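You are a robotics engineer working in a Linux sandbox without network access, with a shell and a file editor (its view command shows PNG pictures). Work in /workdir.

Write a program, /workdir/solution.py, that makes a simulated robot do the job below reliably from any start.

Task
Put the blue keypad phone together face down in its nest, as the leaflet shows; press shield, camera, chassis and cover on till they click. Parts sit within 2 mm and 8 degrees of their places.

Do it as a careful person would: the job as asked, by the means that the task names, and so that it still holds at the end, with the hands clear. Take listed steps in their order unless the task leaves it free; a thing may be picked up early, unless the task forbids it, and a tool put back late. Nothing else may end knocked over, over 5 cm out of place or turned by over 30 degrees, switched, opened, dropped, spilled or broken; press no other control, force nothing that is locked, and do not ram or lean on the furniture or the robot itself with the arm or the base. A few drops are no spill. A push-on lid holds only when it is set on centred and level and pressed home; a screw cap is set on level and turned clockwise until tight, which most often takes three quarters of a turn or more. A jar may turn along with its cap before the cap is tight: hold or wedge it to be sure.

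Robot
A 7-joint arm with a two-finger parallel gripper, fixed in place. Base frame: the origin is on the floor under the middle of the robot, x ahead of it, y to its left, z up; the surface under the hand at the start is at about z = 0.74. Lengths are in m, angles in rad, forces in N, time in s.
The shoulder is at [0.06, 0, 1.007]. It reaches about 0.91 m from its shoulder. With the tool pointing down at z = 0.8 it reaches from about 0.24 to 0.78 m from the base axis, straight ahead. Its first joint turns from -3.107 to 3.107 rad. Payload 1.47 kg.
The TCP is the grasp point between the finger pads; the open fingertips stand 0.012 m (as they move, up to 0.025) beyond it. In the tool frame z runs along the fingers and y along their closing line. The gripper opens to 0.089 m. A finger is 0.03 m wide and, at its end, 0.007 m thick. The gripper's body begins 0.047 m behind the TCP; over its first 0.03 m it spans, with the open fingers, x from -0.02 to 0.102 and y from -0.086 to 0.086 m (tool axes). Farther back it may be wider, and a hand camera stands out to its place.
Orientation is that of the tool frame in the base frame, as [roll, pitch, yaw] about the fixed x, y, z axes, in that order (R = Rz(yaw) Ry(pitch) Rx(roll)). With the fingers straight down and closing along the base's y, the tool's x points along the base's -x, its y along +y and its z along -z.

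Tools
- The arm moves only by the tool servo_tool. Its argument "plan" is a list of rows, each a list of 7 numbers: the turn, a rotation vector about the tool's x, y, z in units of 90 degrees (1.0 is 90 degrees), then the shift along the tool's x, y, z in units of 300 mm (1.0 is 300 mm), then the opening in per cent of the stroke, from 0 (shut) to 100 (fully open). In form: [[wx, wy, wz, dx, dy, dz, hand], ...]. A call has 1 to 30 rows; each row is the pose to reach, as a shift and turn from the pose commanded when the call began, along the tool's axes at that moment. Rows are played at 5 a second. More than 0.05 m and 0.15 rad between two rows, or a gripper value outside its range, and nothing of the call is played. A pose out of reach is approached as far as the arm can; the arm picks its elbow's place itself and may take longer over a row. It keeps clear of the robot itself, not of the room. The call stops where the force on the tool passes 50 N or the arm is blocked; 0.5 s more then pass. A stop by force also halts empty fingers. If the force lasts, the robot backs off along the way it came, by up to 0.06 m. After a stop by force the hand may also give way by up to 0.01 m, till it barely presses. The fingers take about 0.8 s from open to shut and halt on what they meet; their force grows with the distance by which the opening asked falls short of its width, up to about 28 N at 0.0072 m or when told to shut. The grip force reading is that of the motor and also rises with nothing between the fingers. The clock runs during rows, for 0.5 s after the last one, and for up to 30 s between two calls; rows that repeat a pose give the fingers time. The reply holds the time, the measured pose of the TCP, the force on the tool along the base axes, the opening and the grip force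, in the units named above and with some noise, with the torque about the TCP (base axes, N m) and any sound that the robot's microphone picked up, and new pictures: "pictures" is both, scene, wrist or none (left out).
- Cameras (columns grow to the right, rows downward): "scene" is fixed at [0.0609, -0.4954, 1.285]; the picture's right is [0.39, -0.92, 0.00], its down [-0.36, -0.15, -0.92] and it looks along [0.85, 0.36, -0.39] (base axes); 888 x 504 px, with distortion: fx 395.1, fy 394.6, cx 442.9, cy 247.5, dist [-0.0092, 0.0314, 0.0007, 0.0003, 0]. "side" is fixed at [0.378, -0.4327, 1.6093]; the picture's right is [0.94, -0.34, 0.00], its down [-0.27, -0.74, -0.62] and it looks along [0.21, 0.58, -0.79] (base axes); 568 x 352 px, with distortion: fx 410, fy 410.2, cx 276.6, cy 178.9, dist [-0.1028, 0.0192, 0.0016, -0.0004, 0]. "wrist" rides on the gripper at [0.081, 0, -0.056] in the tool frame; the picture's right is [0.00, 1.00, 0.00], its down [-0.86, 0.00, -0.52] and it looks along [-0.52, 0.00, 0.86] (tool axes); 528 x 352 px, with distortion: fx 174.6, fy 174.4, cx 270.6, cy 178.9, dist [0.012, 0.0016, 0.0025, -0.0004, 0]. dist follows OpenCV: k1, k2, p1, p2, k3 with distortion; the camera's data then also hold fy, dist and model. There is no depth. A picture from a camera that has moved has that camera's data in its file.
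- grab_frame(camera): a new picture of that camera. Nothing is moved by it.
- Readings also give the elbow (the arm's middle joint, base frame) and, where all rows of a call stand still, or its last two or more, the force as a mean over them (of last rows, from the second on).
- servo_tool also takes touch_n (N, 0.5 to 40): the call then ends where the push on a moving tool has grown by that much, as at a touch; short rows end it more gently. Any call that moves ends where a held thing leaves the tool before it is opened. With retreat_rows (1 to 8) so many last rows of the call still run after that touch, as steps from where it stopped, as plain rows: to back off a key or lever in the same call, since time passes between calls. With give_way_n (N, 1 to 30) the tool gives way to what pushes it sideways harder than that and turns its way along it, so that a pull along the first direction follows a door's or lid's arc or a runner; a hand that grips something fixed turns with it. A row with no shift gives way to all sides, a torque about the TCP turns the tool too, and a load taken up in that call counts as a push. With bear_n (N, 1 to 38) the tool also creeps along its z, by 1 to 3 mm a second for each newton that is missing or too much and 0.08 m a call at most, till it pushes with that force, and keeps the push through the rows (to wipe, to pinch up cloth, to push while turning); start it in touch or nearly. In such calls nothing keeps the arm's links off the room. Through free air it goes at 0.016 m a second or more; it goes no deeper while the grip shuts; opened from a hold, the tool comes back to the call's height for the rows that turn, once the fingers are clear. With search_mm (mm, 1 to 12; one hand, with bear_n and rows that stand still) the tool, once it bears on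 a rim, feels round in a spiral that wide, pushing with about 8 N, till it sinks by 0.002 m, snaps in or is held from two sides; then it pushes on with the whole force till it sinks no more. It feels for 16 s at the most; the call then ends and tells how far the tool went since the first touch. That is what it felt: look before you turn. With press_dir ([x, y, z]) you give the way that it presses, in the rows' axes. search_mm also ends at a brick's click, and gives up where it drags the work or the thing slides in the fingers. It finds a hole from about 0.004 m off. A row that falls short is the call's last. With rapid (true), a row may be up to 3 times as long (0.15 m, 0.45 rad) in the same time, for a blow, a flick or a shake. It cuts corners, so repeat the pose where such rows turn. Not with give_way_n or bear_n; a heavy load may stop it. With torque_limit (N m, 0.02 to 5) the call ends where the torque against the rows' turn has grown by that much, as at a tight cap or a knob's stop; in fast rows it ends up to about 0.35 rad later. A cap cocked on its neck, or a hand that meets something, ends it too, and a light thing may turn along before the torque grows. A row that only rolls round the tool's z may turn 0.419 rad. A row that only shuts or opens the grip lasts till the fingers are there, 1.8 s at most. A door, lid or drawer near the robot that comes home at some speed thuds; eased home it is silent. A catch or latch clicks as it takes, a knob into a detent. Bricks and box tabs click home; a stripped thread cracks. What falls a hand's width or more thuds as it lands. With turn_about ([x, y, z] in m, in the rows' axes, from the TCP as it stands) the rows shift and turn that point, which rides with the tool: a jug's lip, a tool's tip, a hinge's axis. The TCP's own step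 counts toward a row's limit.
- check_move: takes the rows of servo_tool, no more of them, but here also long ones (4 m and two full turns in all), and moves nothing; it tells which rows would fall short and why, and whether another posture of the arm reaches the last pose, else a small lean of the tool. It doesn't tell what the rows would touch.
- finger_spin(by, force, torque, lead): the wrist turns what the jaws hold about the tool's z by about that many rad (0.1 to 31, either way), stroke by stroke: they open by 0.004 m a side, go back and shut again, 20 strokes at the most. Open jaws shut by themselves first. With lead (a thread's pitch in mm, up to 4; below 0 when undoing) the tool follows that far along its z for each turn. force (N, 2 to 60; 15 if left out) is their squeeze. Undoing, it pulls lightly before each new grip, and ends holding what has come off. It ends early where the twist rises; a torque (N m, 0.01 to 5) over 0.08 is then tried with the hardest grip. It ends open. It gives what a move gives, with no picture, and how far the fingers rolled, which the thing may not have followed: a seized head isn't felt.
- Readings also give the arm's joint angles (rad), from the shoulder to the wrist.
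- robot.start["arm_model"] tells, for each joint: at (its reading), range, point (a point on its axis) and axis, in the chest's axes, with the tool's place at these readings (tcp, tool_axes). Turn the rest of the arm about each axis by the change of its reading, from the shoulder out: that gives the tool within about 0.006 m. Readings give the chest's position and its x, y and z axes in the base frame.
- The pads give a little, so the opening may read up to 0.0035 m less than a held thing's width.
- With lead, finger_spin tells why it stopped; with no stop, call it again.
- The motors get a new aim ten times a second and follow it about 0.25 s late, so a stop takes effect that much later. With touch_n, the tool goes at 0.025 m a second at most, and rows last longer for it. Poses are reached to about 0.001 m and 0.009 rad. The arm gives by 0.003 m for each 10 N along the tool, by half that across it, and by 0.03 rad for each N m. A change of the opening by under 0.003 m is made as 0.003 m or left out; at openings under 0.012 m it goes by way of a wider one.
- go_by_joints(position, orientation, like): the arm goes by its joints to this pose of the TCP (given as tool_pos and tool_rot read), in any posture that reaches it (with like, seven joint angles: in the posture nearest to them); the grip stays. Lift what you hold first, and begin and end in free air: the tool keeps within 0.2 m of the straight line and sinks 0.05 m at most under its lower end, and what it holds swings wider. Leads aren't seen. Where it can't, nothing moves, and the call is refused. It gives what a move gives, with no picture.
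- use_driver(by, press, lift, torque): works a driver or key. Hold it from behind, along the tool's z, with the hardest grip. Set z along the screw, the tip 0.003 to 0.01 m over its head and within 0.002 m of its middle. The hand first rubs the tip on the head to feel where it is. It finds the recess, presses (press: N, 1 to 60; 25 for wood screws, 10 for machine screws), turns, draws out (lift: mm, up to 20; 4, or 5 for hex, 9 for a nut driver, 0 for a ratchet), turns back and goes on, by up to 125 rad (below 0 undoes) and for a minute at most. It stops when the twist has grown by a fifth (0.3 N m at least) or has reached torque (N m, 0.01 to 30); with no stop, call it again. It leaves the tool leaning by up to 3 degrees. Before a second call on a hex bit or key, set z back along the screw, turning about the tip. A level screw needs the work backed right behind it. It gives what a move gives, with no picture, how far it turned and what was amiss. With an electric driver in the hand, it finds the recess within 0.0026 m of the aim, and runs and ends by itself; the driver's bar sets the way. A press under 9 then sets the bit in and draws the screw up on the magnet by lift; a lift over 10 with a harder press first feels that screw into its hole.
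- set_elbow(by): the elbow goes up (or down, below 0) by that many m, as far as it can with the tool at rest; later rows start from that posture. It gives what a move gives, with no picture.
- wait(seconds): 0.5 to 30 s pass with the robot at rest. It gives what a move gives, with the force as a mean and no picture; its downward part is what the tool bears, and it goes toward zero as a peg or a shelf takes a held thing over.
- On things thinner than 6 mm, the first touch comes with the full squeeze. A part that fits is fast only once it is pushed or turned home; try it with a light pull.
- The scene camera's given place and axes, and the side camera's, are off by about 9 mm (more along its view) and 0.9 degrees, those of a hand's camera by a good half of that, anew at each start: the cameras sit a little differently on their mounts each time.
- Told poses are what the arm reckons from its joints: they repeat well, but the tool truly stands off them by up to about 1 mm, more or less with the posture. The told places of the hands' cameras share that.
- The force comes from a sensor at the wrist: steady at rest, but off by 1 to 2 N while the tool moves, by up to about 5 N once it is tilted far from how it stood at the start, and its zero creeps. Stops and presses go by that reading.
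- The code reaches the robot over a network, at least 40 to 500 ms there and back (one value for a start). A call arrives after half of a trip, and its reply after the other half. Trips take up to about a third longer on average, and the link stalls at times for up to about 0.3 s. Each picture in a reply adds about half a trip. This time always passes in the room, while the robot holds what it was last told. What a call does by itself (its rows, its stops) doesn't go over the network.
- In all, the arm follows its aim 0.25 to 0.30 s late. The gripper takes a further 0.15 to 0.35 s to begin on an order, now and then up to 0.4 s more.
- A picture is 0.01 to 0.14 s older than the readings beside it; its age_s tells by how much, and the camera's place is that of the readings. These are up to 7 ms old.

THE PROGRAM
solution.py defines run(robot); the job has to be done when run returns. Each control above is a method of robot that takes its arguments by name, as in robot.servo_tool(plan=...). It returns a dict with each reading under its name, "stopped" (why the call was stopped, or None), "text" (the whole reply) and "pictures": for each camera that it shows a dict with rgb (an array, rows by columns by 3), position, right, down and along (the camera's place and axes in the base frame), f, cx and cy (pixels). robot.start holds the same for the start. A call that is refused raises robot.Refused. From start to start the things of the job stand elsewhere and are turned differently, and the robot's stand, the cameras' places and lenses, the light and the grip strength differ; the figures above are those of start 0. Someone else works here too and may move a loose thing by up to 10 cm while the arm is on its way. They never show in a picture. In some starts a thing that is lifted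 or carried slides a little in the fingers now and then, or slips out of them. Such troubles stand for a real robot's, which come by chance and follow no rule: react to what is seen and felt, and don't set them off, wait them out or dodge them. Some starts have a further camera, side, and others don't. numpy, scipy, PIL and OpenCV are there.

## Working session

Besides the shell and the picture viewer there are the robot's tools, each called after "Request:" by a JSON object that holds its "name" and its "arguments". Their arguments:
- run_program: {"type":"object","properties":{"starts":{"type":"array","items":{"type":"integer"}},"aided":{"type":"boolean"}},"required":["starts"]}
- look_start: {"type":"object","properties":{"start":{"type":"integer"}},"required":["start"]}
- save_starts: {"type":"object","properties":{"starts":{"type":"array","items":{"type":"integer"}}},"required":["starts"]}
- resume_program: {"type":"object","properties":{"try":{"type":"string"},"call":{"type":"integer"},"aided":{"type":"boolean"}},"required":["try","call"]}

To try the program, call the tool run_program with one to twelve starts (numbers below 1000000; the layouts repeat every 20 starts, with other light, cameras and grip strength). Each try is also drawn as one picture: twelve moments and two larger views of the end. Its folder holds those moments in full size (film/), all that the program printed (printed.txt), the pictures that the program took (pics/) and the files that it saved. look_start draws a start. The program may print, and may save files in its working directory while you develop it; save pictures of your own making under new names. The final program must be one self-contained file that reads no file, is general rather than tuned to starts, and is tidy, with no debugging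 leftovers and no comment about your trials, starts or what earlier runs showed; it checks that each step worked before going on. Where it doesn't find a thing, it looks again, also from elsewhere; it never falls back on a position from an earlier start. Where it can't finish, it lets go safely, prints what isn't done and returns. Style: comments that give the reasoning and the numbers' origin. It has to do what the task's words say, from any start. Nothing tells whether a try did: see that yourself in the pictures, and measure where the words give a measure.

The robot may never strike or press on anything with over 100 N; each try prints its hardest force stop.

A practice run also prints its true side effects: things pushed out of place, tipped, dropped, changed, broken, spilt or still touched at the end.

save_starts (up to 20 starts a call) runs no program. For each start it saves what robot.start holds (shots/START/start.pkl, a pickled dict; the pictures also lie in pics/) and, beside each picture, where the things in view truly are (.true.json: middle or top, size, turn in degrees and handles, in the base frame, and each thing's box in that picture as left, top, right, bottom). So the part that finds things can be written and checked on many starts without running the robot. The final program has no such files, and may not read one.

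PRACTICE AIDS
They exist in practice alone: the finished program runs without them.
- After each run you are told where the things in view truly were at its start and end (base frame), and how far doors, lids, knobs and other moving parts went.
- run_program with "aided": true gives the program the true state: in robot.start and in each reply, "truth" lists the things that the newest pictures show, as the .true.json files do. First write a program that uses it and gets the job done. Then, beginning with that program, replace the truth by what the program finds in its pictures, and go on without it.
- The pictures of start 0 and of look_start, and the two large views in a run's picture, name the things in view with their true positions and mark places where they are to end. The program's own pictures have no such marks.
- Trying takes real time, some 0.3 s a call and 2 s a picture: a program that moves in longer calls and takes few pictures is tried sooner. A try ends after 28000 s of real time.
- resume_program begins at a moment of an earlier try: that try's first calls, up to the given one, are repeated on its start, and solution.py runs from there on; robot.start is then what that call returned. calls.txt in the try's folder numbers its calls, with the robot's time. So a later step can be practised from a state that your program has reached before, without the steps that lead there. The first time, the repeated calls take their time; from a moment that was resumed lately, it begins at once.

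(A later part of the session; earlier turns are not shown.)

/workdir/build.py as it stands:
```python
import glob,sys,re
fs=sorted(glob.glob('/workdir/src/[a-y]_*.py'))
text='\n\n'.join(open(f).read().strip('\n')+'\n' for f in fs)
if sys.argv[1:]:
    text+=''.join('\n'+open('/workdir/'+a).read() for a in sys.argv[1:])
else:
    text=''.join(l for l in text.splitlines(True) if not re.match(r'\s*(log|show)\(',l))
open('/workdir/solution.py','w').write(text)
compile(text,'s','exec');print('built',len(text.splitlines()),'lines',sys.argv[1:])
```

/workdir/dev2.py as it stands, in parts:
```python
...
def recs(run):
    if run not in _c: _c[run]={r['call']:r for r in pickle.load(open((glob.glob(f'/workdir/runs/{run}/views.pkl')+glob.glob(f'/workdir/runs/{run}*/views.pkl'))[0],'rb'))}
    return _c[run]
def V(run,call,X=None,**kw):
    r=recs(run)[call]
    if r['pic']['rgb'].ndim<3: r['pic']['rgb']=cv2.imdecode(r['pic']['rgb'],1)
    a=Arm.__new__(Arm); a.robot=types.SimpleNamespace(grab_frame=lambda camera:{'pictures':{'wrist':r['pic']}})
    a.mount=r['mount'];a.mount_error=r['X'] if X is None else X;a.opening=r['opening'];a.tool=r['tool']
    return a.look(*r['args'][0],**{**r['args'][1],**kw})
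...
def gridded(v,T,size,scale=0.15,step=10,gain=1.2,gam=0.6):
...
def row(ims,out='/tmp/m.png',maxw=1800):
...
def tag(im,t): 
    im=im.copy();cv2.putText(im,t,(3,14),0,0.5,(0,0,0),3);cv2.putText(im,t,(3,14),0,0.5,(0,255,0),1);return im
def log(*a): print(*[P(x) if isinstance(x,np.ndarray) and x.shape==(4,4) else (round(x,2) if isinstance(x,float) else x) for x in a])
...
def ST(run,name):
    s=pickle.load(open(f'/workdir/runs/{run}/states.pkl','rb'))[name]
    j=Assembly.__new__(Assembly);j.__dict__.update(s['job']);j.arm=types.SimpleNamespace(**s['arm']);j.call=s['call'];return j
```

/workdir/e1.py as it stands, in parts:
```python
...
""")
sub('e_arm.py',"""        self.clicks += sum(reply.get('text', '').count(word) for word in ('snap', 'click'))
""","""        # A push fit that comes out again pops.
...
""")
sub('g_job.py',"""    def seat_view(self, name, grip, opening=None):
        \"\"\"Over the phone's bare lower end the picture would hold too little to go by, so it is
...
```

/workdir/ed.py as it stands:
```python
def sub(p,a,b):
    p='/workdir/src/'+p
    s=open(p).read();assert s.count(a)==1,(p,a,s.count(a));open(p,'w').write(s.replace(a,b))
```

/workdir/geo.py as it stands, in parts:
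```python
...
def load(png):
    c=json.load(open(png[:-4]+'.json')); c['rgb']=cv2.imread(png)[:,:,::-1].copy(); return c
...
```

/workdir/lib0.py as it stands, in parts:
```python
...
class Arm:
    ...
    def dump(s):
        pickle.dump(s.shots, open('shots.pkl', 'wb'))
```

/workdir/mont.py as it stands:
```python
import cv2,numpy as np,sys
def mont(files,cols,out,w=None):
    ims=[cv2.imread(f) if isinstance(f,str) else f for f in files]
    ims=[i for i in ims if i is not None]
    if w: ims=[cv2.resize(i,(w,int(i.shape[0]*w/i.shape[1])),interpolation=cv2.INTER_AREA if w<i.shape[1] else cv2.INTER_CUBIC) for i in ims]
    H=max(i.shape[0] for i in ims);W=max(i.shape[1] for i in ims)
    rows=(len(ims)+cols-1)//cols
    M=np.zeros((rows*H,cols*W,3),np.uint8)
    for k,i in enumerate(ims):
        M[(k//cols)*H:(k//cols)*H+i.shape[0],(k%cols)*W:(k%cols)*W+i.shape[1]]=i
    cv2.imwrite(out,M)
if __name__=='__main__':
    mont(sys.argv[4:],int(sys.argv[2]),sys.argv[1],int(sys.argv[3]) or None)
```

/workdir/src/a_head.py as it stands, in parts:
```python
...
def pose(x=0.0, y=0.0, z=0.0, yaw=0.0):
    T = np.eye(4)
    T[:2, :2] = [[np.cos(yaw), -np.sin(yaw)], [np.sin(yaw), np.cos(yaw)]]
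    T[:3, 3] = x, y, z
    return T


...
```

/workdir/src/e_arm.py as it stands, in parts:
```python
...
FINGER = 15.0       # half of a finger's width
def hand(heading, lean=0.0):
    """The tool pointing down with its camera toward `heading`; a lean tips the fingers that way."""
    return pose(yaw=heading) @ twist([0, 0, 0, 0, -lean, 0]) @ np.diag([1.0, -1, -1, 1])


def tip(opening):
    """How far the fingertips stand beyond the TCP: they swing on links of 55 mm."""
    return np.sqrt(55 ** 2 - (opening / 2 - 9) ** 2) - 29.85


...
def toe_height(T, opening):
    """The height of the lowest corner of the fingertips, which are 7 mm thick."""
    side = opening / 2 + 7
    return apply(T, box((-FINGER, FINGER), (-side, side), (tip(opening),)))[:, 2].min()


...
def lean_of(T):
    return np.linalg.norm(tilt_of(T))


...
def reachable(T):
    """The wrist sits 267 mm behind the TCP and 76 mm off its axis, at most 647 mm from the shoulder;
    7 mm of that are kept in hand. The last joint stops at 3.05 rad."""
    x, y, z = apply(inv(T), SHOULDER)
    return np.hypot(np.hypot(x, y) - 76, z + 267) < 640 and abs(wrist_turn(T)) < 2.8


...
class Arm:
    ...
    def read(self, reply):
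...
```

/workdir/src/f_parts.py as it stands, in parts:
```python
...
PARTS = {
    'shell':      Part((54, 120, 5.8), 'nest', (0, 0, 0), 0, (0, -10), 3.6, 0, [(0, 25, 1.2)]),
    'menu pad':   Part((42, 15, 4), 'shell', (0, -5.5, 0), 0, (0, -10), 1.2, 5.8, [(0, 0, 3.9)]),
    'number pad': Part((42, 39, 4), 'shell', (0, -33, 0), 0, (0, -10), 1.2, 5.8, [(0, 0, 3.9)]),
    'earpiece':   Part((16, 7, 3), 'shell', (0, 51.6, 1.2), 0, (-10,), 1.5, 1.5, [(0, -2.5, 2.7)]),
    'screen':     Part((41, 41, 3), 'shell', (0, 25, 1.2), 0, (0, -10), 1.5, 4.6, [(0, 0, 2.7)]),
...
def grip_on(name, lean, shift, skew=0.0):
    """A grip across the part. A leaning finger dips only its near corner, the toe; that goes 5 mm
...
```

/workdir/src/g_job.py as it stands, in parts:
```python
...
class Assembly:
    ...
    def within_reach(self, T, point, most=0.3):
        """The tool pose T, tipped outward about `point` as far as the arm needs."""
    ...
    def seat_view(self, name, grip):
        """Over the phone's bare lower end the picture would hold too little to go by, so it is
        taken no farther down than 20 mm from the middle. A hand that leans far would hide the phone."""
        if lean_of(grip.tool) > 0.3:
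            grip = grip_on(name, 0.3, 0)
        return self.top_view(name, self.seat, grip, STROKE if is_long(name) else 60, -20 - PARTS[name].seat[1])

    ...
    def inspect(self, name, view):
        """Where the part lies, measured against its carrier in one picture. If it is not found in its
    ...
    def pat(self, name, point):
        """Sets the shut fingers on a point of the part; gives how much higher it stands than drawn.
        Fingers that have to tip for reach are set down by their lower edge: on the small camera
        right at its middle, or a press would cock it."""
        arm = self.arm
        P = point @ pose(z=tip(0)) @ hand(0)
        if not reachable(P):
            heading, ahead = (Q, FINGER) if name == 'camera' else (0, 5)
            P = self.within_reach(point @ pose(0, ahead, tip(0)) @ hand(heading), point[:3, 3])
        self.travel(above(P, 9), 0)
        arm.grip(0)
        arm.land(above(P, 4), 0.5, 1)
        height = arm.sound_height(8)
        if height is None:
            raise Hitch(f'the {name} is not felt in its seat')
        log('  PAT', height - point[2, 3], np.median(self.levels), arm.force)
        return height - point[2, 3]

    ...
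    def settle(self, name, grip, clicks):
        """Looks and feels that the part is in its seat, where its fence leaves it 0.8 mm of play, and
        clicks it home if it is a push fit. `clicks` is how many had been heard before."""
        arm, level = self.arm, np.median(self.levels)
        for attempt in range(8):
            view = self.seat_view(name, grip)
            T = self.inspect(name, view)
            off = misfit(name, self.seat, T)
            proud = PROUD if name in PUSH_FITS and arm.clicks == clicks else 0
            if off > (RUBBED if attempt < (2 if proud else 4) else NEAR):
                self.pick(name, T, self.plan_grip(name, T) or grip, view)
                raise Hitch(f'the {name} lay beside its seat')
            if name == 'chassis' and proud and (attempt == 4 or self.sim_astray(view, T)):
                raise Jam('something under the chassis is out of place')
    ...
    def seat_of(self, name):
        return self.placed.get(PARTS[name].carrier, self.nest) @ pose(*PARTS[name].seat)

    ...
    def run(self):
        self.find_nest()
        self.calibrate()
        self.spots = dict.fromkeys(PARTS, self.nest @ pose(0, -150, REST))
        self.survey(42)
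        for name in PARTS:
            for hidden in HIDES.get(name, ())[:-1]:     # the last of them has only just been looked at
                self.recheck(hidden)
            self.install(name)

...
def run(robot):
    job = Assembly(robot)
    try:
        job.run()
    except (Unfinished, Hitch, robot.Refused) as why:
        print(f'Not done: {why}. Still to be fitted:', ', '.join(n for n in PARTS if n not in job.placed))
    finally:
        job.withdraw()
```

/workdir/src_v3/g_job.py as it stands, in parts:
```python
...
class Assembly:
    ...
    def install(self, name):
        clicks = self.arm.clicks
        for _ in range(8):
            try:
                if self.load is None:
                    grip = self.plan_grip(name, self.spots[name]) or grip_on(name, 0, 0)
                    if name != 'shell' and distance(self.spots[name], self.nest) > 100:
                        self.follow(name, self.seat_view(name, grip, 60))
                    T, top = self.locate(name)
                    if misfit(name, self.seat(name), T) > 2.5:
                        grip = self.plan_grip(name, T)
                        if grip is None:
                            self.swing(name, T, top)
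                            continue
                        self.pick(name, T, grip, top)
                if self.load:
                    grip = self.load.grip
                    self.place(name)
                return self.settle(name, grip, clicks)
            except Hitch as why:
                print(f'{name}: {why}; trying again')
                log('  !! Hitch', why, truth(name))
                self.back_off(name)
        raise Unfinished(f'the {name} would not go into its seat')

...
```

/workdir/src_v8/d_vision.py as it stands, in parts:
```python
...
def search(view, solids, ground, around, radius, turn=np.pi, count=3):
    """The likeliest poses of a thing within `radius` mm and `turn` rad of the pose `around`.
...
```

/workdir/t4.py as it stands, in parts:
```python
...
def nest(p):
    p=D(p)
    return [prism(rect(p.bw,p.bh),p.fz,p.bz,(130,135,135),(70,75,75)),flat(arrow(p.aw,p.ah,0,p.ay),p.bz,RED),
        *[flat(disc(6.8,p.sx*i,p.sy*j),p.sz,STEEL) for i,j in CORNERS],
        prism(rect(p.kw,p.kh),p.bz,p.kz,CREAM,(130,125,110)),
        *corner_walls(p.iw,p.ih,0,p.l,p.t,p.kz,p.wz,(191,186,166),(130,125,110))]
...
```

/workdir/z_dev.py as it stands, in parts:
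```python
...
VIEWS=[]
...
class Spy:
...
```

```bash
cd /workdir && cat > /tmp/e.py <<'E'
from ed import sub
sub('g_job.py','''        for attempt in range(8):
            try:''','''        for _ in range(8):
            try:''')
sub('g_job.py','''        self.spots = dict.fromkeys(''','''        # The search for a part that the survey misses begins on the free table before the nest.
        self.spots = dict.fromkeys(''')
sub('g_job.py','except (Unfinished, Hitch, robot.Refused) as why','except (Unfinished, Hitch, robot.Refused, np.linalg.LinAlgError) as why')
E
PYTHONPATH=. python /tmp/e.py; cat > x_ear.py <<'E'
def run(robot):
    robot=Spy(robot)
    job=Assembly(robot);arm=job.arm;n='earpiece'
    s=pickle.load(open('/workdir/runs/056_start259/states.pkl','rb'))[n]
    job.__dict__.update(s['job']);arm.mount,arm.mount_error=s['arm']['mount'],s['arm']['mount_error']
    job.seat=job.seat_of(n)
    job.settle(n,grip_on(n,0.25,0),0)
    job.inspect(n,job.seat_view(n,grip_on(n,0.25,0)))
    pickle.dump(VIEWS,open('views.pkl','wb'))
    print(''.join(l[:110].rstrip()+'\n' for l in open('log.txt') if any(k in l for k in ('RESULT','PAT','!!','STOP','whole'))))
E
python build.py z_dev.py x_ear.py
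```

```text
built 1513 lines ['z_dev.py', 'x_ear.py']
```

Request:
{"name": "resume_program", "arguments": {"try": "056_start259", "call": 148, "aided": true}}

```text
start 259: the program ran to its end; ended at 337 s after 21 calls; force stops 0; side effects: none; picture: runs/057_start259/film.png
truly, at the start (base frame, m): blue front shell middle [0.265, 0.547, 0.756], turned -61.0 degrees; white number pad middle [0.621, 0.41, 0.755], turned -45.0 degrees; green menu pad middle [0.466, 0.353, 0.755], turned -45.0 degrees; long green board middle [0.179, 0.7, 0.754], turned -61.0 degrees; small screen module middle [0.568, 0.463, 0.754], turned -45.0 degrees; black earpiece middle [0.515, 0.407, 0.754], turned -45.0 degrees; white torch module middle [0.59, 0.332, 0.755], turned -45.0 degrees; coin motor middle [0.627, 0.296, 0.755], turned -45.0 degrees; ringer speaker middle [0.519, 0.3, 0.755], turned -45.0 degrees; yellow sim card middle [0.57, 0.25, 0.753], turned -45.0 degrees; small grey battery middle [0.377, 0.619, 0.756], turned -61.0 degrees; steel board shield middle [0.676, 0.356, 0.755], turned -45.0 degrees; square camera middle [0.552, 0.37, 0.755], turned -45.0 degrees; rear chassis middle [0.222, 0.623, 0.757], turned -61.0 degrees; blue battery cover middle [0.313, 0.732, 0.756], turned 29.0 degrees; module rest middle [0.574, 0.356, 0.746], turned -45.0 degrees
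truly, at the end (base frame, m): blue front shell middle [0.489, 0.556, 0.757], turned -45.0 degrees; white number pad middle [0.466, 0.532, 0.756], turned -45.0 degrees; green menu pad middle [0.485, 0.552, 0.756], turned -45.0 degrees; long green board middle [0.179, 0.7, 0.754], turned -61.0 degrees; small screen module middle [0.568, 0.463, 0.754], turned -45.0 degrees; black earpiece middle [0.524, 0.591, 0.758], turned -45.0 degrees; white torch module middle [0.59, 0.332, 0.755], turned -45.0 degrees; coin motor middle [0.627, 0.296, 0.755], turned -45.0 degrees; ringer speaker middle [0.519, 0.3, 0.755], turned -45.0 degrees; yellow sim card middle [0.57, 0.25, 0.753], turned -45.0 degrees; small grey battery middle [0.377, 0.619, 0.756], turned -61.0 degrees; steel board shield middle [0.676, 0.356, 0.755], turned -45.0 degrees; square camera middle [0.552, 0.37, 0.755], turned -45.0 degrees; rear chassis middle [0.222, 0.623, 0.757], turned -61.0 degrees; blue battery cover middle [0.313, 0.732, 0.756], turned 29.0 degrees; module rest middle [0.574, 0.356, 0.746], turned -45.0 degrees
#2   whole 0.88 1.00 [-0.02 -0.17 -0.14] in nest [ 0.03 -0.24 -0.09]
#2   RESULT 0.96 [-0.26 -0.65  0.1 ] 0.67 TRUE [525, 592] yaw -45.0 tilt 16 z [755, 760]
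#7   PAT 0.87 0.03 [0.  0.2 2.4]
#7   !! rub [1.56 0.68 0.  ] -0.10
#11   whole 0.87 1.00 [-0.24  0.05 -0.15] in nest [-0.21 -0.19 -0.24]
#11   RESULT 0.95 [-0.47 -0.9   0.59] 0.99 TRUE [524, 591] yaw -45.0 tilt 16 z [755, 760]
#16   PAT 0.61 0.03 [0.5 0.6 2.3]
#19   whole 0.87 1.00 [0.22 0.05 0.12] in nest [ 0.01 -0.14 -0.12]
#19   RESULT 0.95 [-0.46 -1.01  0.65] 1.10 TRUE [524, 591] yaw -45.0 tilt 17 z [755, 760]
#21   whole 0.87 1.00 [ 0.04  0.07 -0.01] in nest [ 0.05 -0.08 -0.12]
#21   RESULT 0.95 [-0.5  -1.03  1.32] 1.22 TRUE [524, 591] yaw -45.0 tilt 17 z [755, 760]
```

```bash
cd /workdir && cat > /tmp/a.py <<'E'
exec(open('dev2.py').read())
ims=[]
for run,calls in (('056_start259',(122,148,157,183)),('056_start279',None),('047_start111',None)):
    j=ST(run,'earpiece');j2=ST(run,'screen')
    cs=calls or [c for c in recs(run) if j.call<c<=j2.call][4:6]
    for c in cs:
        ims.append(tag(gridded(V(run,c),j2.placed['shell']@pose(0,51,4.2),(34,26),0.08,5,1.5),f'{run} {c}'))
row(ims)
E
python /tmp/a.py; python - <<'E'
import json,glob
f=glob.glob('/workdir/shots/0/pics/*scene*.true.json')[0]
d=json.load(open(f));d=d if isinstance(d,list) else d.get('things',d)
print(d[0] if isinstance(d,list) else d)
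E
```

```text
{'name': 'blue front shell', 'centre': [0.614, 0.213, 0.756], 'size': [0.054, 0.12, 0.006], 'yaw': -86.0, 'tilt': 0, 'foot_top_z': [0.753, 0.759], 'box': [234, 305, 286, 337]}
```

View /tmp/m.png

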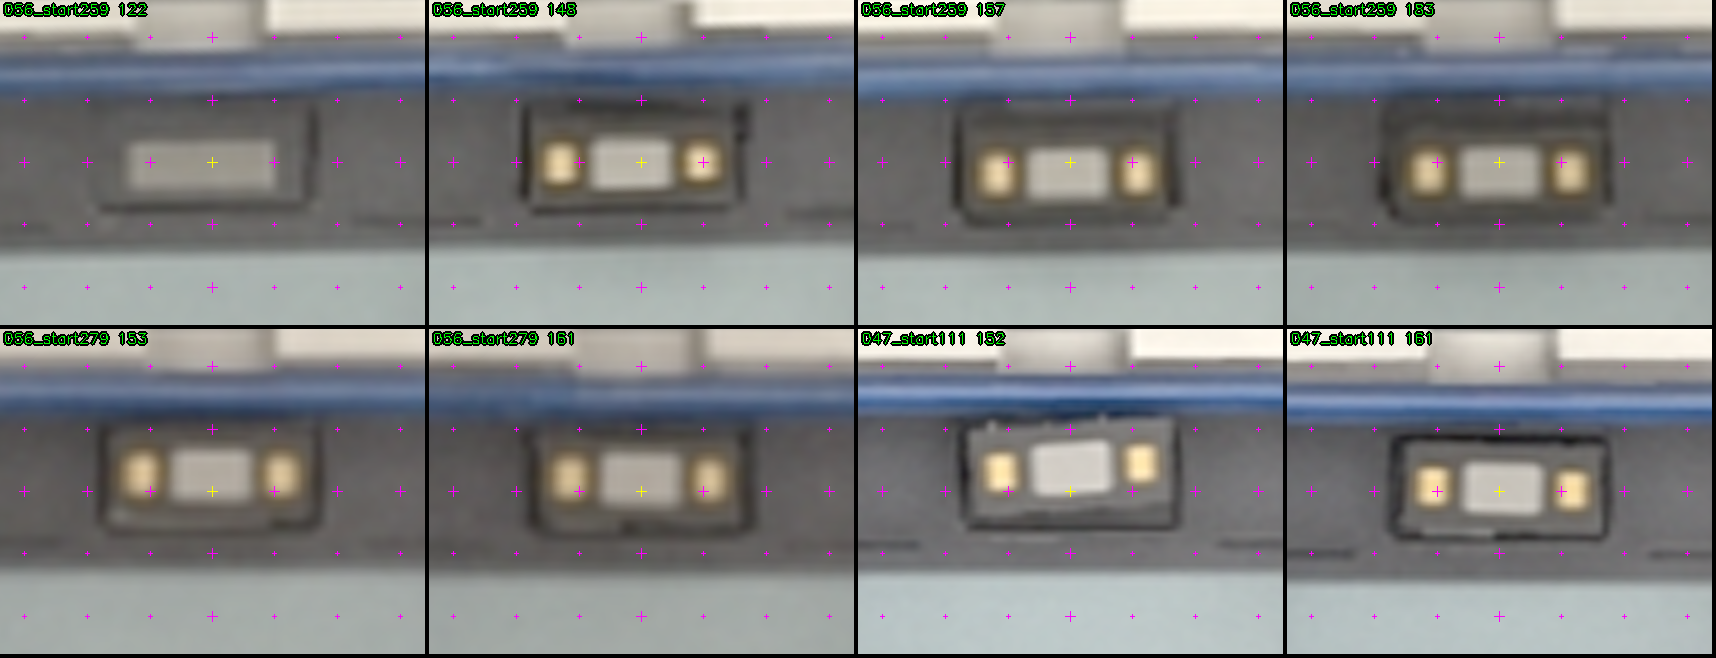

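```bash
cd /workdir && cat > t32.py <<'E'
exec(open('dev2.py').read())
import re
from collections import defaultdict
A=defaultdict(list)
for d in sorted(glob.glob('runs/047*')+glob.glob('runs/049*')+glob.glob('runs/051*')+glob.glob('runs/056*')):
    last={};name=None
    for l in open(d+'/log.txt'):
        m=re.search(r'INSTALL (.*) t=',l)
        if m: name=m.group(1)
        m=re.search(r'PAT (\S+) (\S+)',l)
        if m: last.setdefault(name,[]).append(float(m.group(1)))
    base=np.median([last[n][-1] for n in ('shell','menu pad','number pad')][1:]+[last['board'][-1]])
    for n,h in last.items():
        j=ST(d[5:],n);pats=PARTS[n].pats
        for k,p in enumerate(pats):
            point=j.seat_of(n)@pose(*p);P_=point@pose(z=tip(0))@hand(0)
            if not reachable(P_):
                heading,ahead=(Q,FINGER) if n=='camera' else (0,5)
                P_=j.within_reach(point@pose(0,ahead,tip(0))@hand(heading),point[:3,3])
            A[n,k].append((round(float(lean_of(P_)),2),h[k-len(pats)]-base))
for n,a in A.items():
    a=np.array(a);print('%-14s'%(n[0]+str(n[1])),'  '.join('%.2f: %+.2f±%.2f(%d)'%(t,a[a[:,0]==t,1].mean(),a[a[:,0]==t,1].std(),(a[:,0]==t).sum()) for t in np.unique(a[:,0])))
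E
python t32.py
```

```text
shell0         0.00: +0.05±0.15(32)  0.06: -0.13±0.11(9)  0.09: -0.17±0.15(3)
menu pad0      0.00: +0.08±0.10(44)
number pad0    0.00: +0.06±0.10(44)
earpiece0      0.00: -0.17±0.19(32)  0.15: +0.42±0.15(12)
screen0        0.00: -0.15±0.16(32)  0.06: -0.42±0.13(12)
board0         0.00: +0.02±0.18(32)  0.15: -0.43±0.16(12)
board1         0.00: -0.23±0.13(44)
camera0        0.00: +1.26±0.14(32)  0.18: +1.31±0.11(12)
shield0        0.00: +1.29±0.13(32)  0.09: +1.01±0.14(12)
motor0         0.00: -0.06±0.18(32)  0.15: -0.55±0.19(8)  0.18: -0.54±0.16(2)
torch0         0.00: -0.04±0.19(32)  0.15: -0.74±0.17(10)
SIM0           0.00: +0.07±0.16(42)
speaker0       0.00: +0.10±0.16(42)
chassis0       0.00: +1.23±0.15(42)
battery0       0.00: -0.01±0.24(42)
cover0         0.00: +1.26±0.13(42)
```

```bash
cd /workdir && cat > /tmp/e.py <<'E'
from ed import sub
sub('e_arm.py','''    """The height of the lowest corner of the fingertips, which are 7 mm thick."""
    side = opening / 2 + 7
''','''    """The height of the lowest corner of the fingertips, whose ends are flat for 4 mm of their 7."""
    side = opening / 2 + 4
''')
sub('g_job.py',"else (0, 5)","else (0, 2.5)")
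E
PYTHONPATH=. python /tmp/e.py; python build.py z_dev.py x_ear.py
```

```text
built 1513 lines ['z_dev.py', 'x_ear.py']
```

Request:
{"name": "resume_program", "arguments": {"try": "056_start259", "call": 148, "aided": true}}

```text
start 259: the program ran to its end; ended at 316 s after 10 calls; force stops 0; side effects: none; picture: runs/058_start259/film.png
truly, at the start (base frame, m): blue front shell middle [0.265, 0.547, 0.756], turned -61.0 degrees; white number pad middle [0.621, 0.41, 0.755], turned -45.0 degrees; green menu pad middle [0.466, 0.353, 0.755], turned -45.0 degrees; long green board middle [0.179, 0.7, 0.754], turned -61.0 degrees; small screen module middle [0.568, 0.463, 0.754], turned -45.0 degrees; black earpiece middle [0.515, 0.407, 0.754], turned -45.0 degrees; white torch module middle [0.59, 0.332, 0.755], turned -45.0 degrees; coin motor middle [0.627, 0.296, 0.755], turned -45.0 degrees; ringer speaker middle [0.519, 0.3, 0.755], turned -45.0 degrees; yellow sim card middle [0.57, 0.25, 0.753], turned -45.0 degrees; small grey battery middle [0.377, 0.619, 0.756], turned -61.0 degrees; steel board shield middle [0.676, 0.356, 0.755], turned -45.0 degrees; square camera middle [0.552, 0.37, 0.755], turned -45.0 degrees; rear chassis middle [0.222, 0.623, 0.757], turned -61.0 degrees; blue battery cover middle [0.313, 0.732, 0.756], turned 29.0 degrees; module rest middle [0.574, 0.356, 0.746], turned -45.0 degrees
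truly, at the end (base frame, m): blue front shell middle [0.489, 0.556, 0.757], turned -45.0 degrees; white number pad middle [0.466, 0.532, 0.756], turned -45.0 degrees; green menu pad middle [0.485, 0.552, 0.756], turned -45.0 degrees; long green board middle [0.179, 0.7, 0.754], turned -61.0 degrees; small screen module middle [0.568, 0.463, 0.754], turned -45.0 degrees; black earpiece middle [0.526, 0.593, 0.757], turned -45.0 degrees; white torch module middle [0.59, 0.332, 0.755], turned -45.0 degrees; coin motor middle [0.627, 0.296, 0.755], turned -45.0 degrees; ringer speaker middle [0.519, 0.3, 0.755], turned -45.0 degrees; yellow sim card middle [0.57, 0.25, 0.753], turned -45.0 degrees; small grey battery middle [0.377, 0.619, 0.756], turned -61.0 degrees; steel board shield middle [0.676, 0.356, 0.755], turned -45.0 degrees; square camera middle [0.552, 0.37, 0.755], turned -45.0 degrees; rear chassis middle [0.222, 0.623, 0.757], turned -61.0 degrees; blue battery cover middle [0.313, 0.732, 0.756], turned 29.0 degrees; module rest middle [0.574, 0.356, 0.746], turned -45.0 degrees
#2   whole 0.87 1.00 [ 0.05 -0.22 -0.18] in nest [ 0.1  -0.29 -0.13]
#2   RESULT 0.96 [-0.29 -0.52  0.43] 0.58 TRUE [525, 592] yaw -45.0 tilt 16 z [755, 760]
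#7   PAT 0.49 0.03 [ 0.2 -0.1  0.4]
#10   whole 0.87 1.00 [0.06 0.05 0.04] in nest [ 0.17 -0.25 -0.08]
#10   RESULT 0.95 [-0.34  0.6   0.6 ] 0.68 TRUE [526, 593] yaw -45.0 tilt 0 z [755, 758]
```

```bash
cd /workdir && python build.py z_dev.py && rm -rf src_v9 && cp -r src src_v9
```

```text
built 1502 lines ['z_dev.py']
```

Request:
{"name": "run_program", "arguments": {"starts": [144,145,146,147,148,149,152,155,156,299], "aided": true}}

```text
start 144: the program ran to its end; ended at 1064 s after 547 calls; force stops 0; side effects: none; picture: runs/059_start144/film.png
truly, at the start (base frame, m): blue front shell middle [0.282, 0.555, 0.756], turned -42.0 degrees; white number pad middle [0.58, 0.466, 0.755], turned -26.0 degrees; green menu pad middle [0.452, 0.361, 0.755], turned -26.0 degrees; long green board middle [0.152, 0.673, 0.754], turned -42.0 degrees; small screen module middle [0.513, 0.499, 0.754], turned -26.0 degrees; black earpiece middle [0.481, 0.428, 0.754], turned -26.0 degrees; white torch module middle [0.577, 0.382, 0.755], turned -26.0 degrees; ringer speaker middle [0.52, 0.329, 0.755], turned -26.0 degrees; yellow sim card middle [0.584, 0.297, 0.753], turned -26.0 degrees; small grey battery middle [0.366, 0.658, 0.756], turned -42.0 degrees; steel board shield middle [0.65, 0.432, 0.755], turned -26.0 degrees; square camera middle [0.529, 0.405, 0.755], turned -26.0 degrees; rear chassis middle [0.217, 0.614, 0.757], turned -42.0 degrees; blue battery cover middle [0.269, 0.746, 0.756], turned 48.0 degrees; module rest middle [0.554, 0.399, 0.746], turned -26.0 degrees
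truly, at the end (base frame, m): blue front shell middle [0.418, 0.555, 0.757], turned -45.0 degrees; white number pad middle [0.395, 0.532, 0.756], turned -45.0 degrees; green menu pad middle [0.415, 0.552, 0.756], turned -45.0 degrees; long green board middle [0.418, 0.555, 0.76], turned -45.0 degrees; small screen module middle [0.436, 0.573, 0.757], turned -45.0 degrees; white torch module middle [0.462, 0.577, 0.762], turned -45.0 degrees; ringer speaker middle [0.385, 0.523, 0.762], turned -45.0 degrees; yellow sim card middle [0.412, 0.549, 0.76], turned -45.0 degrees; small grey battery middle [0.412, 0.549, 0.765], turned -45.0 degrees; steel board shield middle [0.437, 0.574, 0.761], turned -45.0 degrees; rear chassis middle [0.418, 0.555, 0.761], turned -45.0 degrees; blue battery cover middle [0.418, 0.555, 0.766], turned -45.0 degrees; module rest middle [0.554, 0.399, 0.746], turned -26.0 degrees; housing rest middle [0.254, 0.654, 0.746], turned -42.0 degrees; leaflet middle [0.602, 0.744, 0.873], turned -47.0 degrees

start 145: the program ran to its end; ended at 989 s after 515 calls; force stops 0; side effects: none; picture: runs/059_start145/film.png
truly, at the start (base frame, m): blue front shell middle [0.566, 0.183, 0.756], turned -96.0 degrees; white number pad middle [0.753, -0.127, 0.755], turned -90.0 degrees; green menu pad middle [0.603, -0.057, 0.755], turned -90.0 degrees; long green board middle [0.584, 0.358, 0.754], turned -96.0 degrees; small screen module middle [0.753, -0.052, 0.754], turned -90.0 degrees; white torch module middle [0.675, -0.16, 0.755], turned -90.0 degrees; coin motor middle [0.675, -0.212, 0.755], turned -90.0 degrees; ringer speaker middle [0.603, -0.132, 0.755], turned -90.0 degrees; yellow sim card middle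 [0.602, -0.204, 0.753], turned -90.0 degrees; small grey battery middle [0.699, 0.177, 0.756], turned -96.0 degrees; steel board shield middle [0.752, -0.204, 0.755], turned -90.0 degrees; square camera middle [0.676, -0.107, 0.755], turned -90.0 degrees; rear chassis middle [0.575, 0.27, 0.757], turned -96.0 degrees; blue battery cover middle [0.713, 0.306, 0.756], turned -6.0 degrees; housing rest middle [0.63, 0.264, 0.746], turned -96.0 degrees
truly, at the end (base frame, m): blue front shell middle [0.639, 0.047, 0.757], turned -90.0 degrees; white number pad middle [0.605, 0.047, 0.756], turned -90.0 degrees; green menu pad middle [0.633, 0.047, 0.756], turned -90.0 degrees; long green board middle [0.638, 0.047, 0.76], turned -90.0 degrees; small screen module middle [0.663, 0.047, 0.757], turned -90.0 degrees; white torch module middle [0.685, 0.033, 0.762], turned -90.0 degrees; coin motor middle [0.685, 0.063, 0.761], turned -91.0 degrees; ringer speaker middle [0.592, 0.047, 0.762], turned -90.0 degrees; yellow sim card middle [0.629, 0.048, 0.76], turned -90.0 degrees; small grey battery middle [0.63, 0.047, 0.765], turned -90.0 degrees; steel board shield middle [0.665, 0.047, 0.761], turned -89.0 degrees; rear chassis middle [0.639, 0.047, 0.761], turned -90.0 degrees; blue battery cover middle [0.639, 0.047, 0.766], turned -90.0 degrees; module rest middle [0.681, -0.132, 0.746], turned -90.0 degrees; housing rest middle [0.63, 0.264, 0.746], turned -96.0 degrees; leaflet middle [0.931, 0.094, 0.873], turned -89.0 degrees

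start 146: the program ran to its end; ended at 1078 s after 523 calls; force stops 0; side effects: none; picture: runs/059_start146/film.png
truly, at the start (base frame, m): blue front shell middle [0.263, 0.562, 0.756], turned -65.0 degrees; white number pad middle [0.614, 0.436, 0.755], turned -35.0 degrees; green menu pad middle [0.47, 0.354, 0.755], turned -35.0 degrees; long green board middle [0.19, 0.722, 0.754], turned -65.0 degrees; small screen module middle [0.553, 0.479, 0.754], turned -35.0 degrees; black earpiece middle [0.51, 0.416, 0.754], turned -35.0 degrees; white torch module middle [0.596, 0.354, 0.755], turned -35.0 degrees; coin motor middle [0.638, 0.324, 0.755], turned -35.0 degrees; ringer speaker middle [0.531, 0.311, 0.755], turned -35.0 degrees; yellow sim card middle [0.589, 0.269, 0.753], turned -35.0 degrees; small grey battery middle [0.381, 0.625, 0.756], turned -65.0 degrees; steel board shield middle [0.677, 0.391, 0.755], turned -35.0 degrees; square camera middle [0.553, 0.385, 0.755], turned -35.0 degrees; rear chassis middle [0.226, 0.642, 0.757], turned -65.0 degrees; blue battery cover middle [0.326, 0.743, 0.756], turned 25.0 degrees; module rest middle [0.576, 0.374, 0.746], turned -35.0 degrees
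truly, at the end (base frame, m): blue front shell middle [0.454, 0.52, 0.757], turned -45.0 degrees; white number pad middle [0.43, 0.496, 0.756], turned -44.0 degrees; green menu pad middle [0.45, 0.516, 0.756], turned -46.0 degrees; long green board middle [0.454, 0.52, 0.76], turned -45.0 degrees; small screen module middle [0.472, 0.537, 0.757], turned -45.0 degrees; ringer speaker middle [0.421, 0.487, 0.762], turned -45.0 degrees; yellow sim card middle [0.447, 0.513, 0.76], turned -45.0 degrees; small grey battery middle [0.448, 0.514, 0.765], turned -45.0 degrees; steel board shield middle [0.473, 0.539, 0.761], turned -46.0 degrees; rear chassis middle [0.454, 0.52, 0.761], turned -45.0 degrees; blue battery cover middle [0.454, 0.52, 0.766], turned -45.0 degrees; module rest middle [0.576, 0.374, 0.746], turned -35.0 degrees; housing rest middle [0.276, 0.665, 0.746], turned -65.0 degrees; leaflet middle [0.595, 0.78, 0.873], turned -44.0 degrees

start 147: the program ran to its end; ended at 1168 s after 577 calls; force stops 0; side effects: none; picture: runs/059_start147/film.png
truly, at the start (base frame, m): blue front shell middle [0.412, 0.55, 0.756], turned -38.0 degrees; white number pad middle [0.73, 0.337, 0.755], turned -56.0 degrees; green menu pad middle [0.567, 0.312, 0.755], turned -56.0 degrees; long green board middle [0.272, 0.658, 0.754], turned -38.0 degrees; small screen module middle [0.689, 0.399, 0.754], turned -56.0 degrees; black earpiece middle [0.626, 0.355, 0.754], turned -56.0 degrees; white torch module middle [0.685, 0.267, 0.755], turned -56.0 degrees; coin motor middle [0.714, 0.224, 0.755], turned -56.0 degrees; ringer speaker middle [0.609, 0.25, 0.755], turned -56.0 degrees; yellow sim card middle [0.649, 0.19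, 0.753], turned -56.0 degrees; small grey battery middle [0.487, 0.66, 0.756], turned -38.0 degrees; steel board shield middle [0.773, 0.273, 0.755], turned -56.0 degrees; square camera middle [0.655, 0.311, 0.755], turned -56.0 degrees; rear chassis middle [0.342, 0.604, 0.757], turned -38.0 degrees; blue battery cover middle [0.384, 0.74, 0.756], turned 52.0 degrees; module rest middle [0.673, 0.293, 0.746], turned -56.0 degrees
truly, at the end (base frame, m): blue front shell middle [0.524, 0.45, 0.757], turned -45.0 degrees; white number pad middle [0.501, 0.426, 0.756], turned -45.0 degrees; green menu pad middle [0.521, 0.446, 0.756], turned -45.0 degrees; long green board middle [0.525, 0.45, 0.76], turned -45.0 degrees; small screen module middle [0.542, 0.468, 0.757], turned -45.0 degrees; white torch module middle [0.569, 0.472, 0.762], turned -46.0 degrees; coin motor middle [0.548, 0.494, 0.761], turned -42.0 degrees; ringer speaker middle [0.492, 0.418, 0.762], turned -45.0 degrees; yellow sim card middle [0.519, 0.444, 0.76], turned -45.0 degrees; small grey battery middle [0.518, 0.443, 0.765], turned -45.0 degrees; steel board shield middle [0.544, 0.469, 0.761], turned -46.0 degrees; rear chassis middle [0.524, 0.45, 0.761], turned -45.0 degrees; blue battery cover middle [0.524, 0.45, 0.766], turned -45.0 degrees; module rest middle [0.673, 0.293, 0.746], turned -56.0 degrees; housing rest middle [0.376, 0.648, 0.746], turned -38.0 degrees; leaflet middle [0.732, 0.658, 0.873], turned -45.0 degrees

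start 148: the program ran to its end; ended at 1269 s after 572 calls; force stops 0; side effects: none; picture: runs/059_start148/film.png
truly, at the start (base frame, m): blue front shell middle [0.545, 0.129, 0.756], turned -95.0 degrees; white number pad middle [0.615, -0.21, 0.755], turned -102.0 degrees; green menu pad middle [0.483, -0.11, 0.755], turned -102.0 degrees; long green board middle [0.559, 0.305, 0.754], turned -95.0 degrees; small screen module middle [0.631, -0.137, 0.754], turned -102.0 degrees; white torch module middle [0.533, -0.226, 0.755], turned -102.0 degrees; coin motor middle [0.522, -0.277, 0.755], turned -102.0 degrees; ringer speaker middle [0.468, -0.184, 0.755], turned -102.0 degrees; yellow sim card middle [0.453, -0.254, 0.753], turned -102.0 degrees; small grey battery middle [0.678, 0.127, 0.756], turned -95.0 degrees; steel board shield middle [0.599, -0.286, 0.755], turned -102.0 degrees; square camera middle [0.544, -0.175, 0.755], turned -102.0 degrees; rear chassis middle [0.552, 0.217, 0.757], turned -95.0 degrees; blue battery cover middle [0.689, 0.256, 0.756], turned -5.0 degrees; module rest middle [0.544, -0.2, 0.746], turned -102.0 degrees; housing rest middle [0.607, 0.213, 0.746], turned -95.0 degrees
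truly, at the end (base frame, m): blue front shell middle [0.639, -0.003, 0.757], turned -90.0 degrees; white number pad middle [0.606, -0.003, 0.756], turned -90.0 degrees; green menu pad middle [0.634, -0.003, 0.756], turned -90.0 degrees; long green board middle [0.639, -0.003, 0.76], turned -90.0 degrees; small screen module middle [0.664, -0.003, 0.757], turned -90.0 degrees; white torch module middle [0.686, -0.018, 0.762], turned -90.0 degrees; coin motor middle [0.686, 0.011, 0.761], turned -91.0 degrees; ringer speaker middle [0.593, -0.004, 0.762], turned -90.0 degrees; yellow sim card middle [0.63, -0.003, 0.76], turned -90.0 degrees; small grey battery middle [0.63, -0.003, 0.765], turned -90.0 degrees; steel board shield middle [0.666, -0.003, 0.761], turned -90.0 degrees; square camera middle [0.686, -0.003, 0.762], turned -89.0 degrees; rear chassis middle [0.639, -0.003, 0.761], turned -90.0 degrees; blue battery cover middle [0.639, -0.003, 0.766], turned -90.0 degrees; module rest middle [0.544, -0.2, 0.746], turned -102.0 degrees; housing rest middle [0.607, 0.213, 0.746], turned -95.0 degrees

start 149: the program ran to its end; ended at 1135 s after 532 calls; force stops 0; side effects: none; picture: runs/059_start149/film.png
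truly, at the start (base frame, m): blue front shell middle [0.503, 0.007, 0.756], turned -83.0 degrees; white number pad middle [0.683, -0.311, 0.755], turned -82.0 degrees; green menu pad middle [0.525, -0.262, 0.755], turned -82.0 degrees; long green board middle [0.481, 0.182, 0.754], turned -83.0 degrees; small screen module middle [0.673, -0.237, 0.754], turned -82.0 degrees; black earpiece middle [0.597, -0.249, 0.754], turned -82.0 degrees; white torch module middle [0.611, -0.354, 0.755], turned -82.0 degrees; coin motor middle [0.618, -0.406, 0.755], turned -82.0 degrees; ringer speaker middle [0.535, -0.336, 0.755], turned -82.0 degrees; yellow sim card middle [0.545, -0.408, 0.753], turned -82.0 degrees; small grey battery middle [0.634, 0.032, 0.756], turned -83.0 degrees; steel board shield middle [0.693, -0.388, 0.755], turned -82.0 degrees; square camera middle [0.604, -0.302, 0.755], turned -82.0 degrees; rear chassis middle [0.492, 0.095, 0.757], turned -83.0 degrees; blue battery cover middle [0.618, 0.161, 0.756], turned 7.0 degrees; module rest middle [0.612, -0.326, 0.746], turned -82.0 degrees
truly, at the end (base frame, m): blue front shell middle [0.639, -0.103, 0.757], turned -90.0 degrees; white number pad middle [0.606, -0.103, 0.756], turned -90.0 degrees; green menu pad middle [0.634, -0.104, 0.756], turned -90.0 degrees; long green board middle [0.639, -0.103, 0.76], turned -90.0 degrees; small screen module middle [0.664, -0.103, 0.757], turned -90.0 degrees; black earpiece middle [0.69, -0.104, 0.757], turned -90.0 degrees; ringer speaker middle [0.592, -0.103, 0.762], turned -90.0 degrees; yellow sim card middle [0.63, -0.103, 0.76], turned -90.0 degrees; small grey battery middle [0.63, -0.103, 0.765], turned -90.0 degrees; steel board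 shield middle [0.666, -0.103, 0.761], turned -90.0 degrees; rear chassis middle [0.639, -0.103, 0.761], turned -90.0 degrees; blue battery cover middle [0.639, -0.103, 0.766], turned -90.0 degrees; housing rest middle [0.547, 0.102, 0.746], turned -83.0 degrees; module rest middle [0.613, -0.326, 0.746], turned -82.0 degrees; leaflet middle [0.862, -0.205, 0.873], turned -90.0 degrees

start 152: the program ran to its end; ended at 1172 s after 531 calls; force stops 0; side effects: none; picture: runs/059_start152/film.png
truly, at the start (base frame, m): blue front shell middle [0.233, 0.595, 0.756], turned -37.0 degrees; white number pad middle [0.595, 0.397, 0.755], turned -63.0 degrees; green menu pad middle [0.43, 0.39, 0.755], turned -63.0 degrees; long green board middle [0.094, 0.703, 0.754], turned -37.0 degrees; small screen module middle [0.561, 0.464, 0.754], turned -63.0 degrees; ringer speaker middle [0.464, 0.324, 0.755], turned -63.0 degrees; yellow sim card middle [0.497, 0.26, 0.753], turned -63.0 degrees; small grey battery middle [0.308, 0.706, 0.756], turned -37.0 degrees; steel board shield middle [0.631, 0.329, 0.755], turned -63.0 degrees; rear chassis middle [0.164, 0.649, 0.757], turned -37.0 degrees; blue battery cover middle [0.205, 0.785, 0.756], turned 53.0 degrees; module rest middle [0.534, 0.36, 0.746], turned -63.0 degrees
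truly, at the end (base frame, m): blue front shell middle [0.419, 0.556, 0.757], turned -45.0 degrees; white number pad middle [0.395, 0.532, 0.756], turned -45.0 degrees; green menu pad middle [0.415, 0.552, 0.756], turned -45.0 degrees; long green board middle [0.419, 0.555, 0.76], turned -45.0 degrees; small screen module middle [0.436, 0.573, 0.757], turned -45.0 degrees; ringer speaker middle [0.386, 0.523, 0.762], turned -45.0 degrees; yellow sim card middle [0.412, 0.549, 0.76], turned -45.0 degrees; small grey battery middle [0.413, 0.55, 0.765], turned -45.0 degrees; steel board shield middle [0.438, 0.574, 0.761], turned -45.0 degrees; rear chassis middle [0.419, 0.556, 0.761], turned -45.0 degrees; blue battery cover middle [0.419, 0.556, 0.766], turned -45.0 degrees; module rest middle [0.533, 0.36, 0.746], turned -63.0 degrees; housing rest middle [0.197, 0.693, 0.746], turned -37.0 degrees; leaflet middle [0.63, 0.724, 0.873], turned -50.0 degrees

start 155: the program ran to its end; ended at 1104 s after 544 calls; force stops 0; side effects: none; picture: runs/059_start155/film.png
truly, at the start (base frame, m): blue front shell middle [0.406, 0.546, 0.756], turned -42.0 degrees; white number pad middle [0.704, 0.313, 0.755], turned -39.0 degrees; green menu pad middle [0.555, 0.241, 0.755], turned -39.0 degrees; long green board middle [0.276, 0.665, 0.754], turned -42.0 degrees; small screen module middle [0.646, 0.36, 0.754], turned -39.0 degrees; black earpiece middle [0.599, 0.3, 0.754], turned -39.0 degrees; ringer speaker middle [0.613, 0.194, 0.755], turned -39.0 degrees; yellow sim card middle [0.668, 0.148, 0.753], turned -39.0 degrees; small grey battery middle [0.489, 0.649, 0.756], turned -42.0 degrees; steel board shield middle [0.764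, 0.264, 0.755], turned -39.0 degrees; rear chassis middle [0.341, 0.605, 0.757], turned -42.0 degrees; blue battery cover middle [0.394, 0.737, 0.756], turned 48.0 degrees
truly, at the end (base frame, m): blue front shell middle [0.524, 0.449, 0.757], turned -45.0 degrees; white number pad middle [0.501, 0.426, 0.756], turned -45.0 degrees; green menu pad middle [0.521, 0.446, 0.756], turned -45.0 degrees; long green board middle [0.524, 0.449, 0.76], turned -45.0 degrees; small screen module middle [0.542, 0.467, 0.757], turned -45.0 degrees; ringer speaker middle [0.491, 0.416, 0.762], turned -45.0 degrees; yellow sim card middle [0.518, 0.442, 0.76], turned -45.0 degrees; small grey battery middle [0.518, 0.443, 0.765], turned -45.0 degrees; steel board shield middle [0.543, 0.468, 0.761], turned -45.0 degrees; rear chassis middle [0.524, 0.449, 0.761], turned -45.0 degrees; blue battery cover middle [0.524, 0.449, 0.766], turned -45.0 degrees; module rest middle [0.662, 0.254, 0.746], turned -39.0 degrees; housing rest middle [0.378, 0.646, 0.746], turned -42.0 degrees; leaflet middle [0.732, 0.653, 0.873], turned -44.0 degrees

start 156: the program ran to its end; ended at 1030 s after 532 calls; force stops 0; side effects: none; picture: runs/059_start156/film.png
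truly, at the start (base frame, m): blue front shell middle [0.307, 0.593, 0.756], turned -40.0 degrees; white number pad middle [0.597, 0.351, 0.755], turned -59.0 degrees; green menu pad middle [0.433, 0.334, 0.755], turned -59.0 degrees; long green board middle [0.173, 0.707, 0.754], turned -40.0 degrees; small screen module middle [0.559, 0.415, 0.754], turned -59.0 degrees; coin motor middle [0.575, 0.238, 0.755], turned -59.0 degrees; ringer speaker middle [0.472, 0.269, 0.755], turned -59.0 degrees; yellow sim card middle [0.509, 0.208, 0.753], turned -59.0 degrees; small grey battery middle [0.387, 0.7, 0.756], turned -40.0 degrees; steel board shield middle [0.637, 0.285, 0.755], turned -59.0 degrees; rear chassis middle [0.24, 0.65, 0.757], turned -40.0 degrees; blue battery cover middle [0.288, 0.784, 0.756], turned 50.0 degrees; module rest middle [0.538, 0.31, 0.746], turned -59.0 degrees; housing rest middle [0.275, 0.692, 0.746], turned -40.0 degrees
truly, at the end (base frame, m): blue front shell middle [0.453, 0.52, 0.757], turned -45.0 degrees; white number pad middle [0.43, 0.497, 0.756], turned -45.0 degrees; green menu pad middle [0.45, 0.517, 0.756], turned -45.0 degrees; long green board middle [0.453, 0.52, 0.76], turned -45.0 degrees; small screen module middle [0.471, 0.538, 0.757], turned -45.0 degrees; ringer speaker middle [0.421, 0.488, 0.762], turned -46.0 degrees; yellow sim card middle [0.447, 0.514, 0.76], turned -45.0 degrees; small grey battery middle [0.447, 0.514, 0.765], turned -45.0 degrees; steel board shield middle [0.472, 0.54, 0.761], turned -45.0 degrees; rear chassis middle [0.453, 0.52, 0.761], turned -45.0 degrees; blue battery cover middle [0.453, 0.52, 0.766], turned -45.0 degrees; module rest middle [0.538, 0.31, 0.746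], turned -59.0 degrees; housing rest middle [0.275, 0.693, 0.746], turned -40.0 degrees; leaflet middle [0.709, 0.63, 0.873], turned -49.0 degrees

start 299: the program ran to its end; ended at 1114 s after 542 calls; force stops 0; side effects: none; picture: runs/059_start299/film.png
truly, at the start (base frame, m): blue front shell middle [0.265, 0.547, 0.756], turned -61.0 degrees; white number pad middle [0.621, 0.41, 0.755], turned -45.0 degrees; green menu pad middle [0.466, 0.353, 0.755], turned -45.0 degrees; long green board middle [0.179, 0.7, 0.754], turned -61.0 degrees; small screen module middle [0.568, 0.463, 0.754], turned -45.0 degrees; black earpiece middle [0.515, 0.407, 0.754], turned -45.0 degrees; white torch module middle [0.59, 0.332, 0.755], turned -45.0 degrees; coin motor middle [0.627, 0.296, 0.755], turned -45.0 degrees; ringer speaker middle [0.519, 0.3, 0.755], turned -45.0 degrees; yellow sim card middle [0.57, 0.25, 0.753], turned -45.0 degrees; small grey battery middle [0.377, 0.619, 0.756], turned -61.0 degrees; steel board shield middle [0.676, 0.356, 0.755], turned -45.0 degrees; square camera middle [0.552, 0.37, 0.755], turned -45.0 degrees; rear chassis middle [0.222, 0.623, 0.757], turned -61.0 degrees; blue battery cover middle [0.313, 0.732, 0.756], turned 29.0 degrees; housing rest middle [0.27, 0.65, 0.746], turned -61.0 degrees
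truly, at the end (base frame, m): blue front shell middle [0.489, 0.556, 0.757], turned -45.0 degrees; white number pad middle [0.465, 0.533, 0.756], turned -45.0 degrees; green menu pad middle [0.485, 0.552, 0.756], turned -45.0 degrees; long green board middle [0.489, 0.556, 0.76], turned -45.0 degrees; small screen module middle [0.506, 0.573, 0.757], turned -45.0 degrees; ringer speaker middle [0.456, 0.523, 0.762], turned -45.0 degrees; yellow sim card middle [0.482, 0.55, 0.76], turned -45.0 degrees; small grey battery middle [0.482, 0.55, 0.765], turned -45.0 degrees; steel board shield middle [0.508, 0.575, 0.761], turned -46.0 degrees; rear chassis middle [0.489, 0.556, 0.761], turned -45.0 degrees; blue battery cover middle [0.489, 0.556, 0.766], turned -45.0 degrees; module rest middle [0.574, 0.356, 0.746], turned -45.0 degrees; housing rest middle [0.27, 0.65, 0.746], turned -61.0 degrees; leaflet middle [0.654, 0.721, 0.873], turned -44.0 degrees
```

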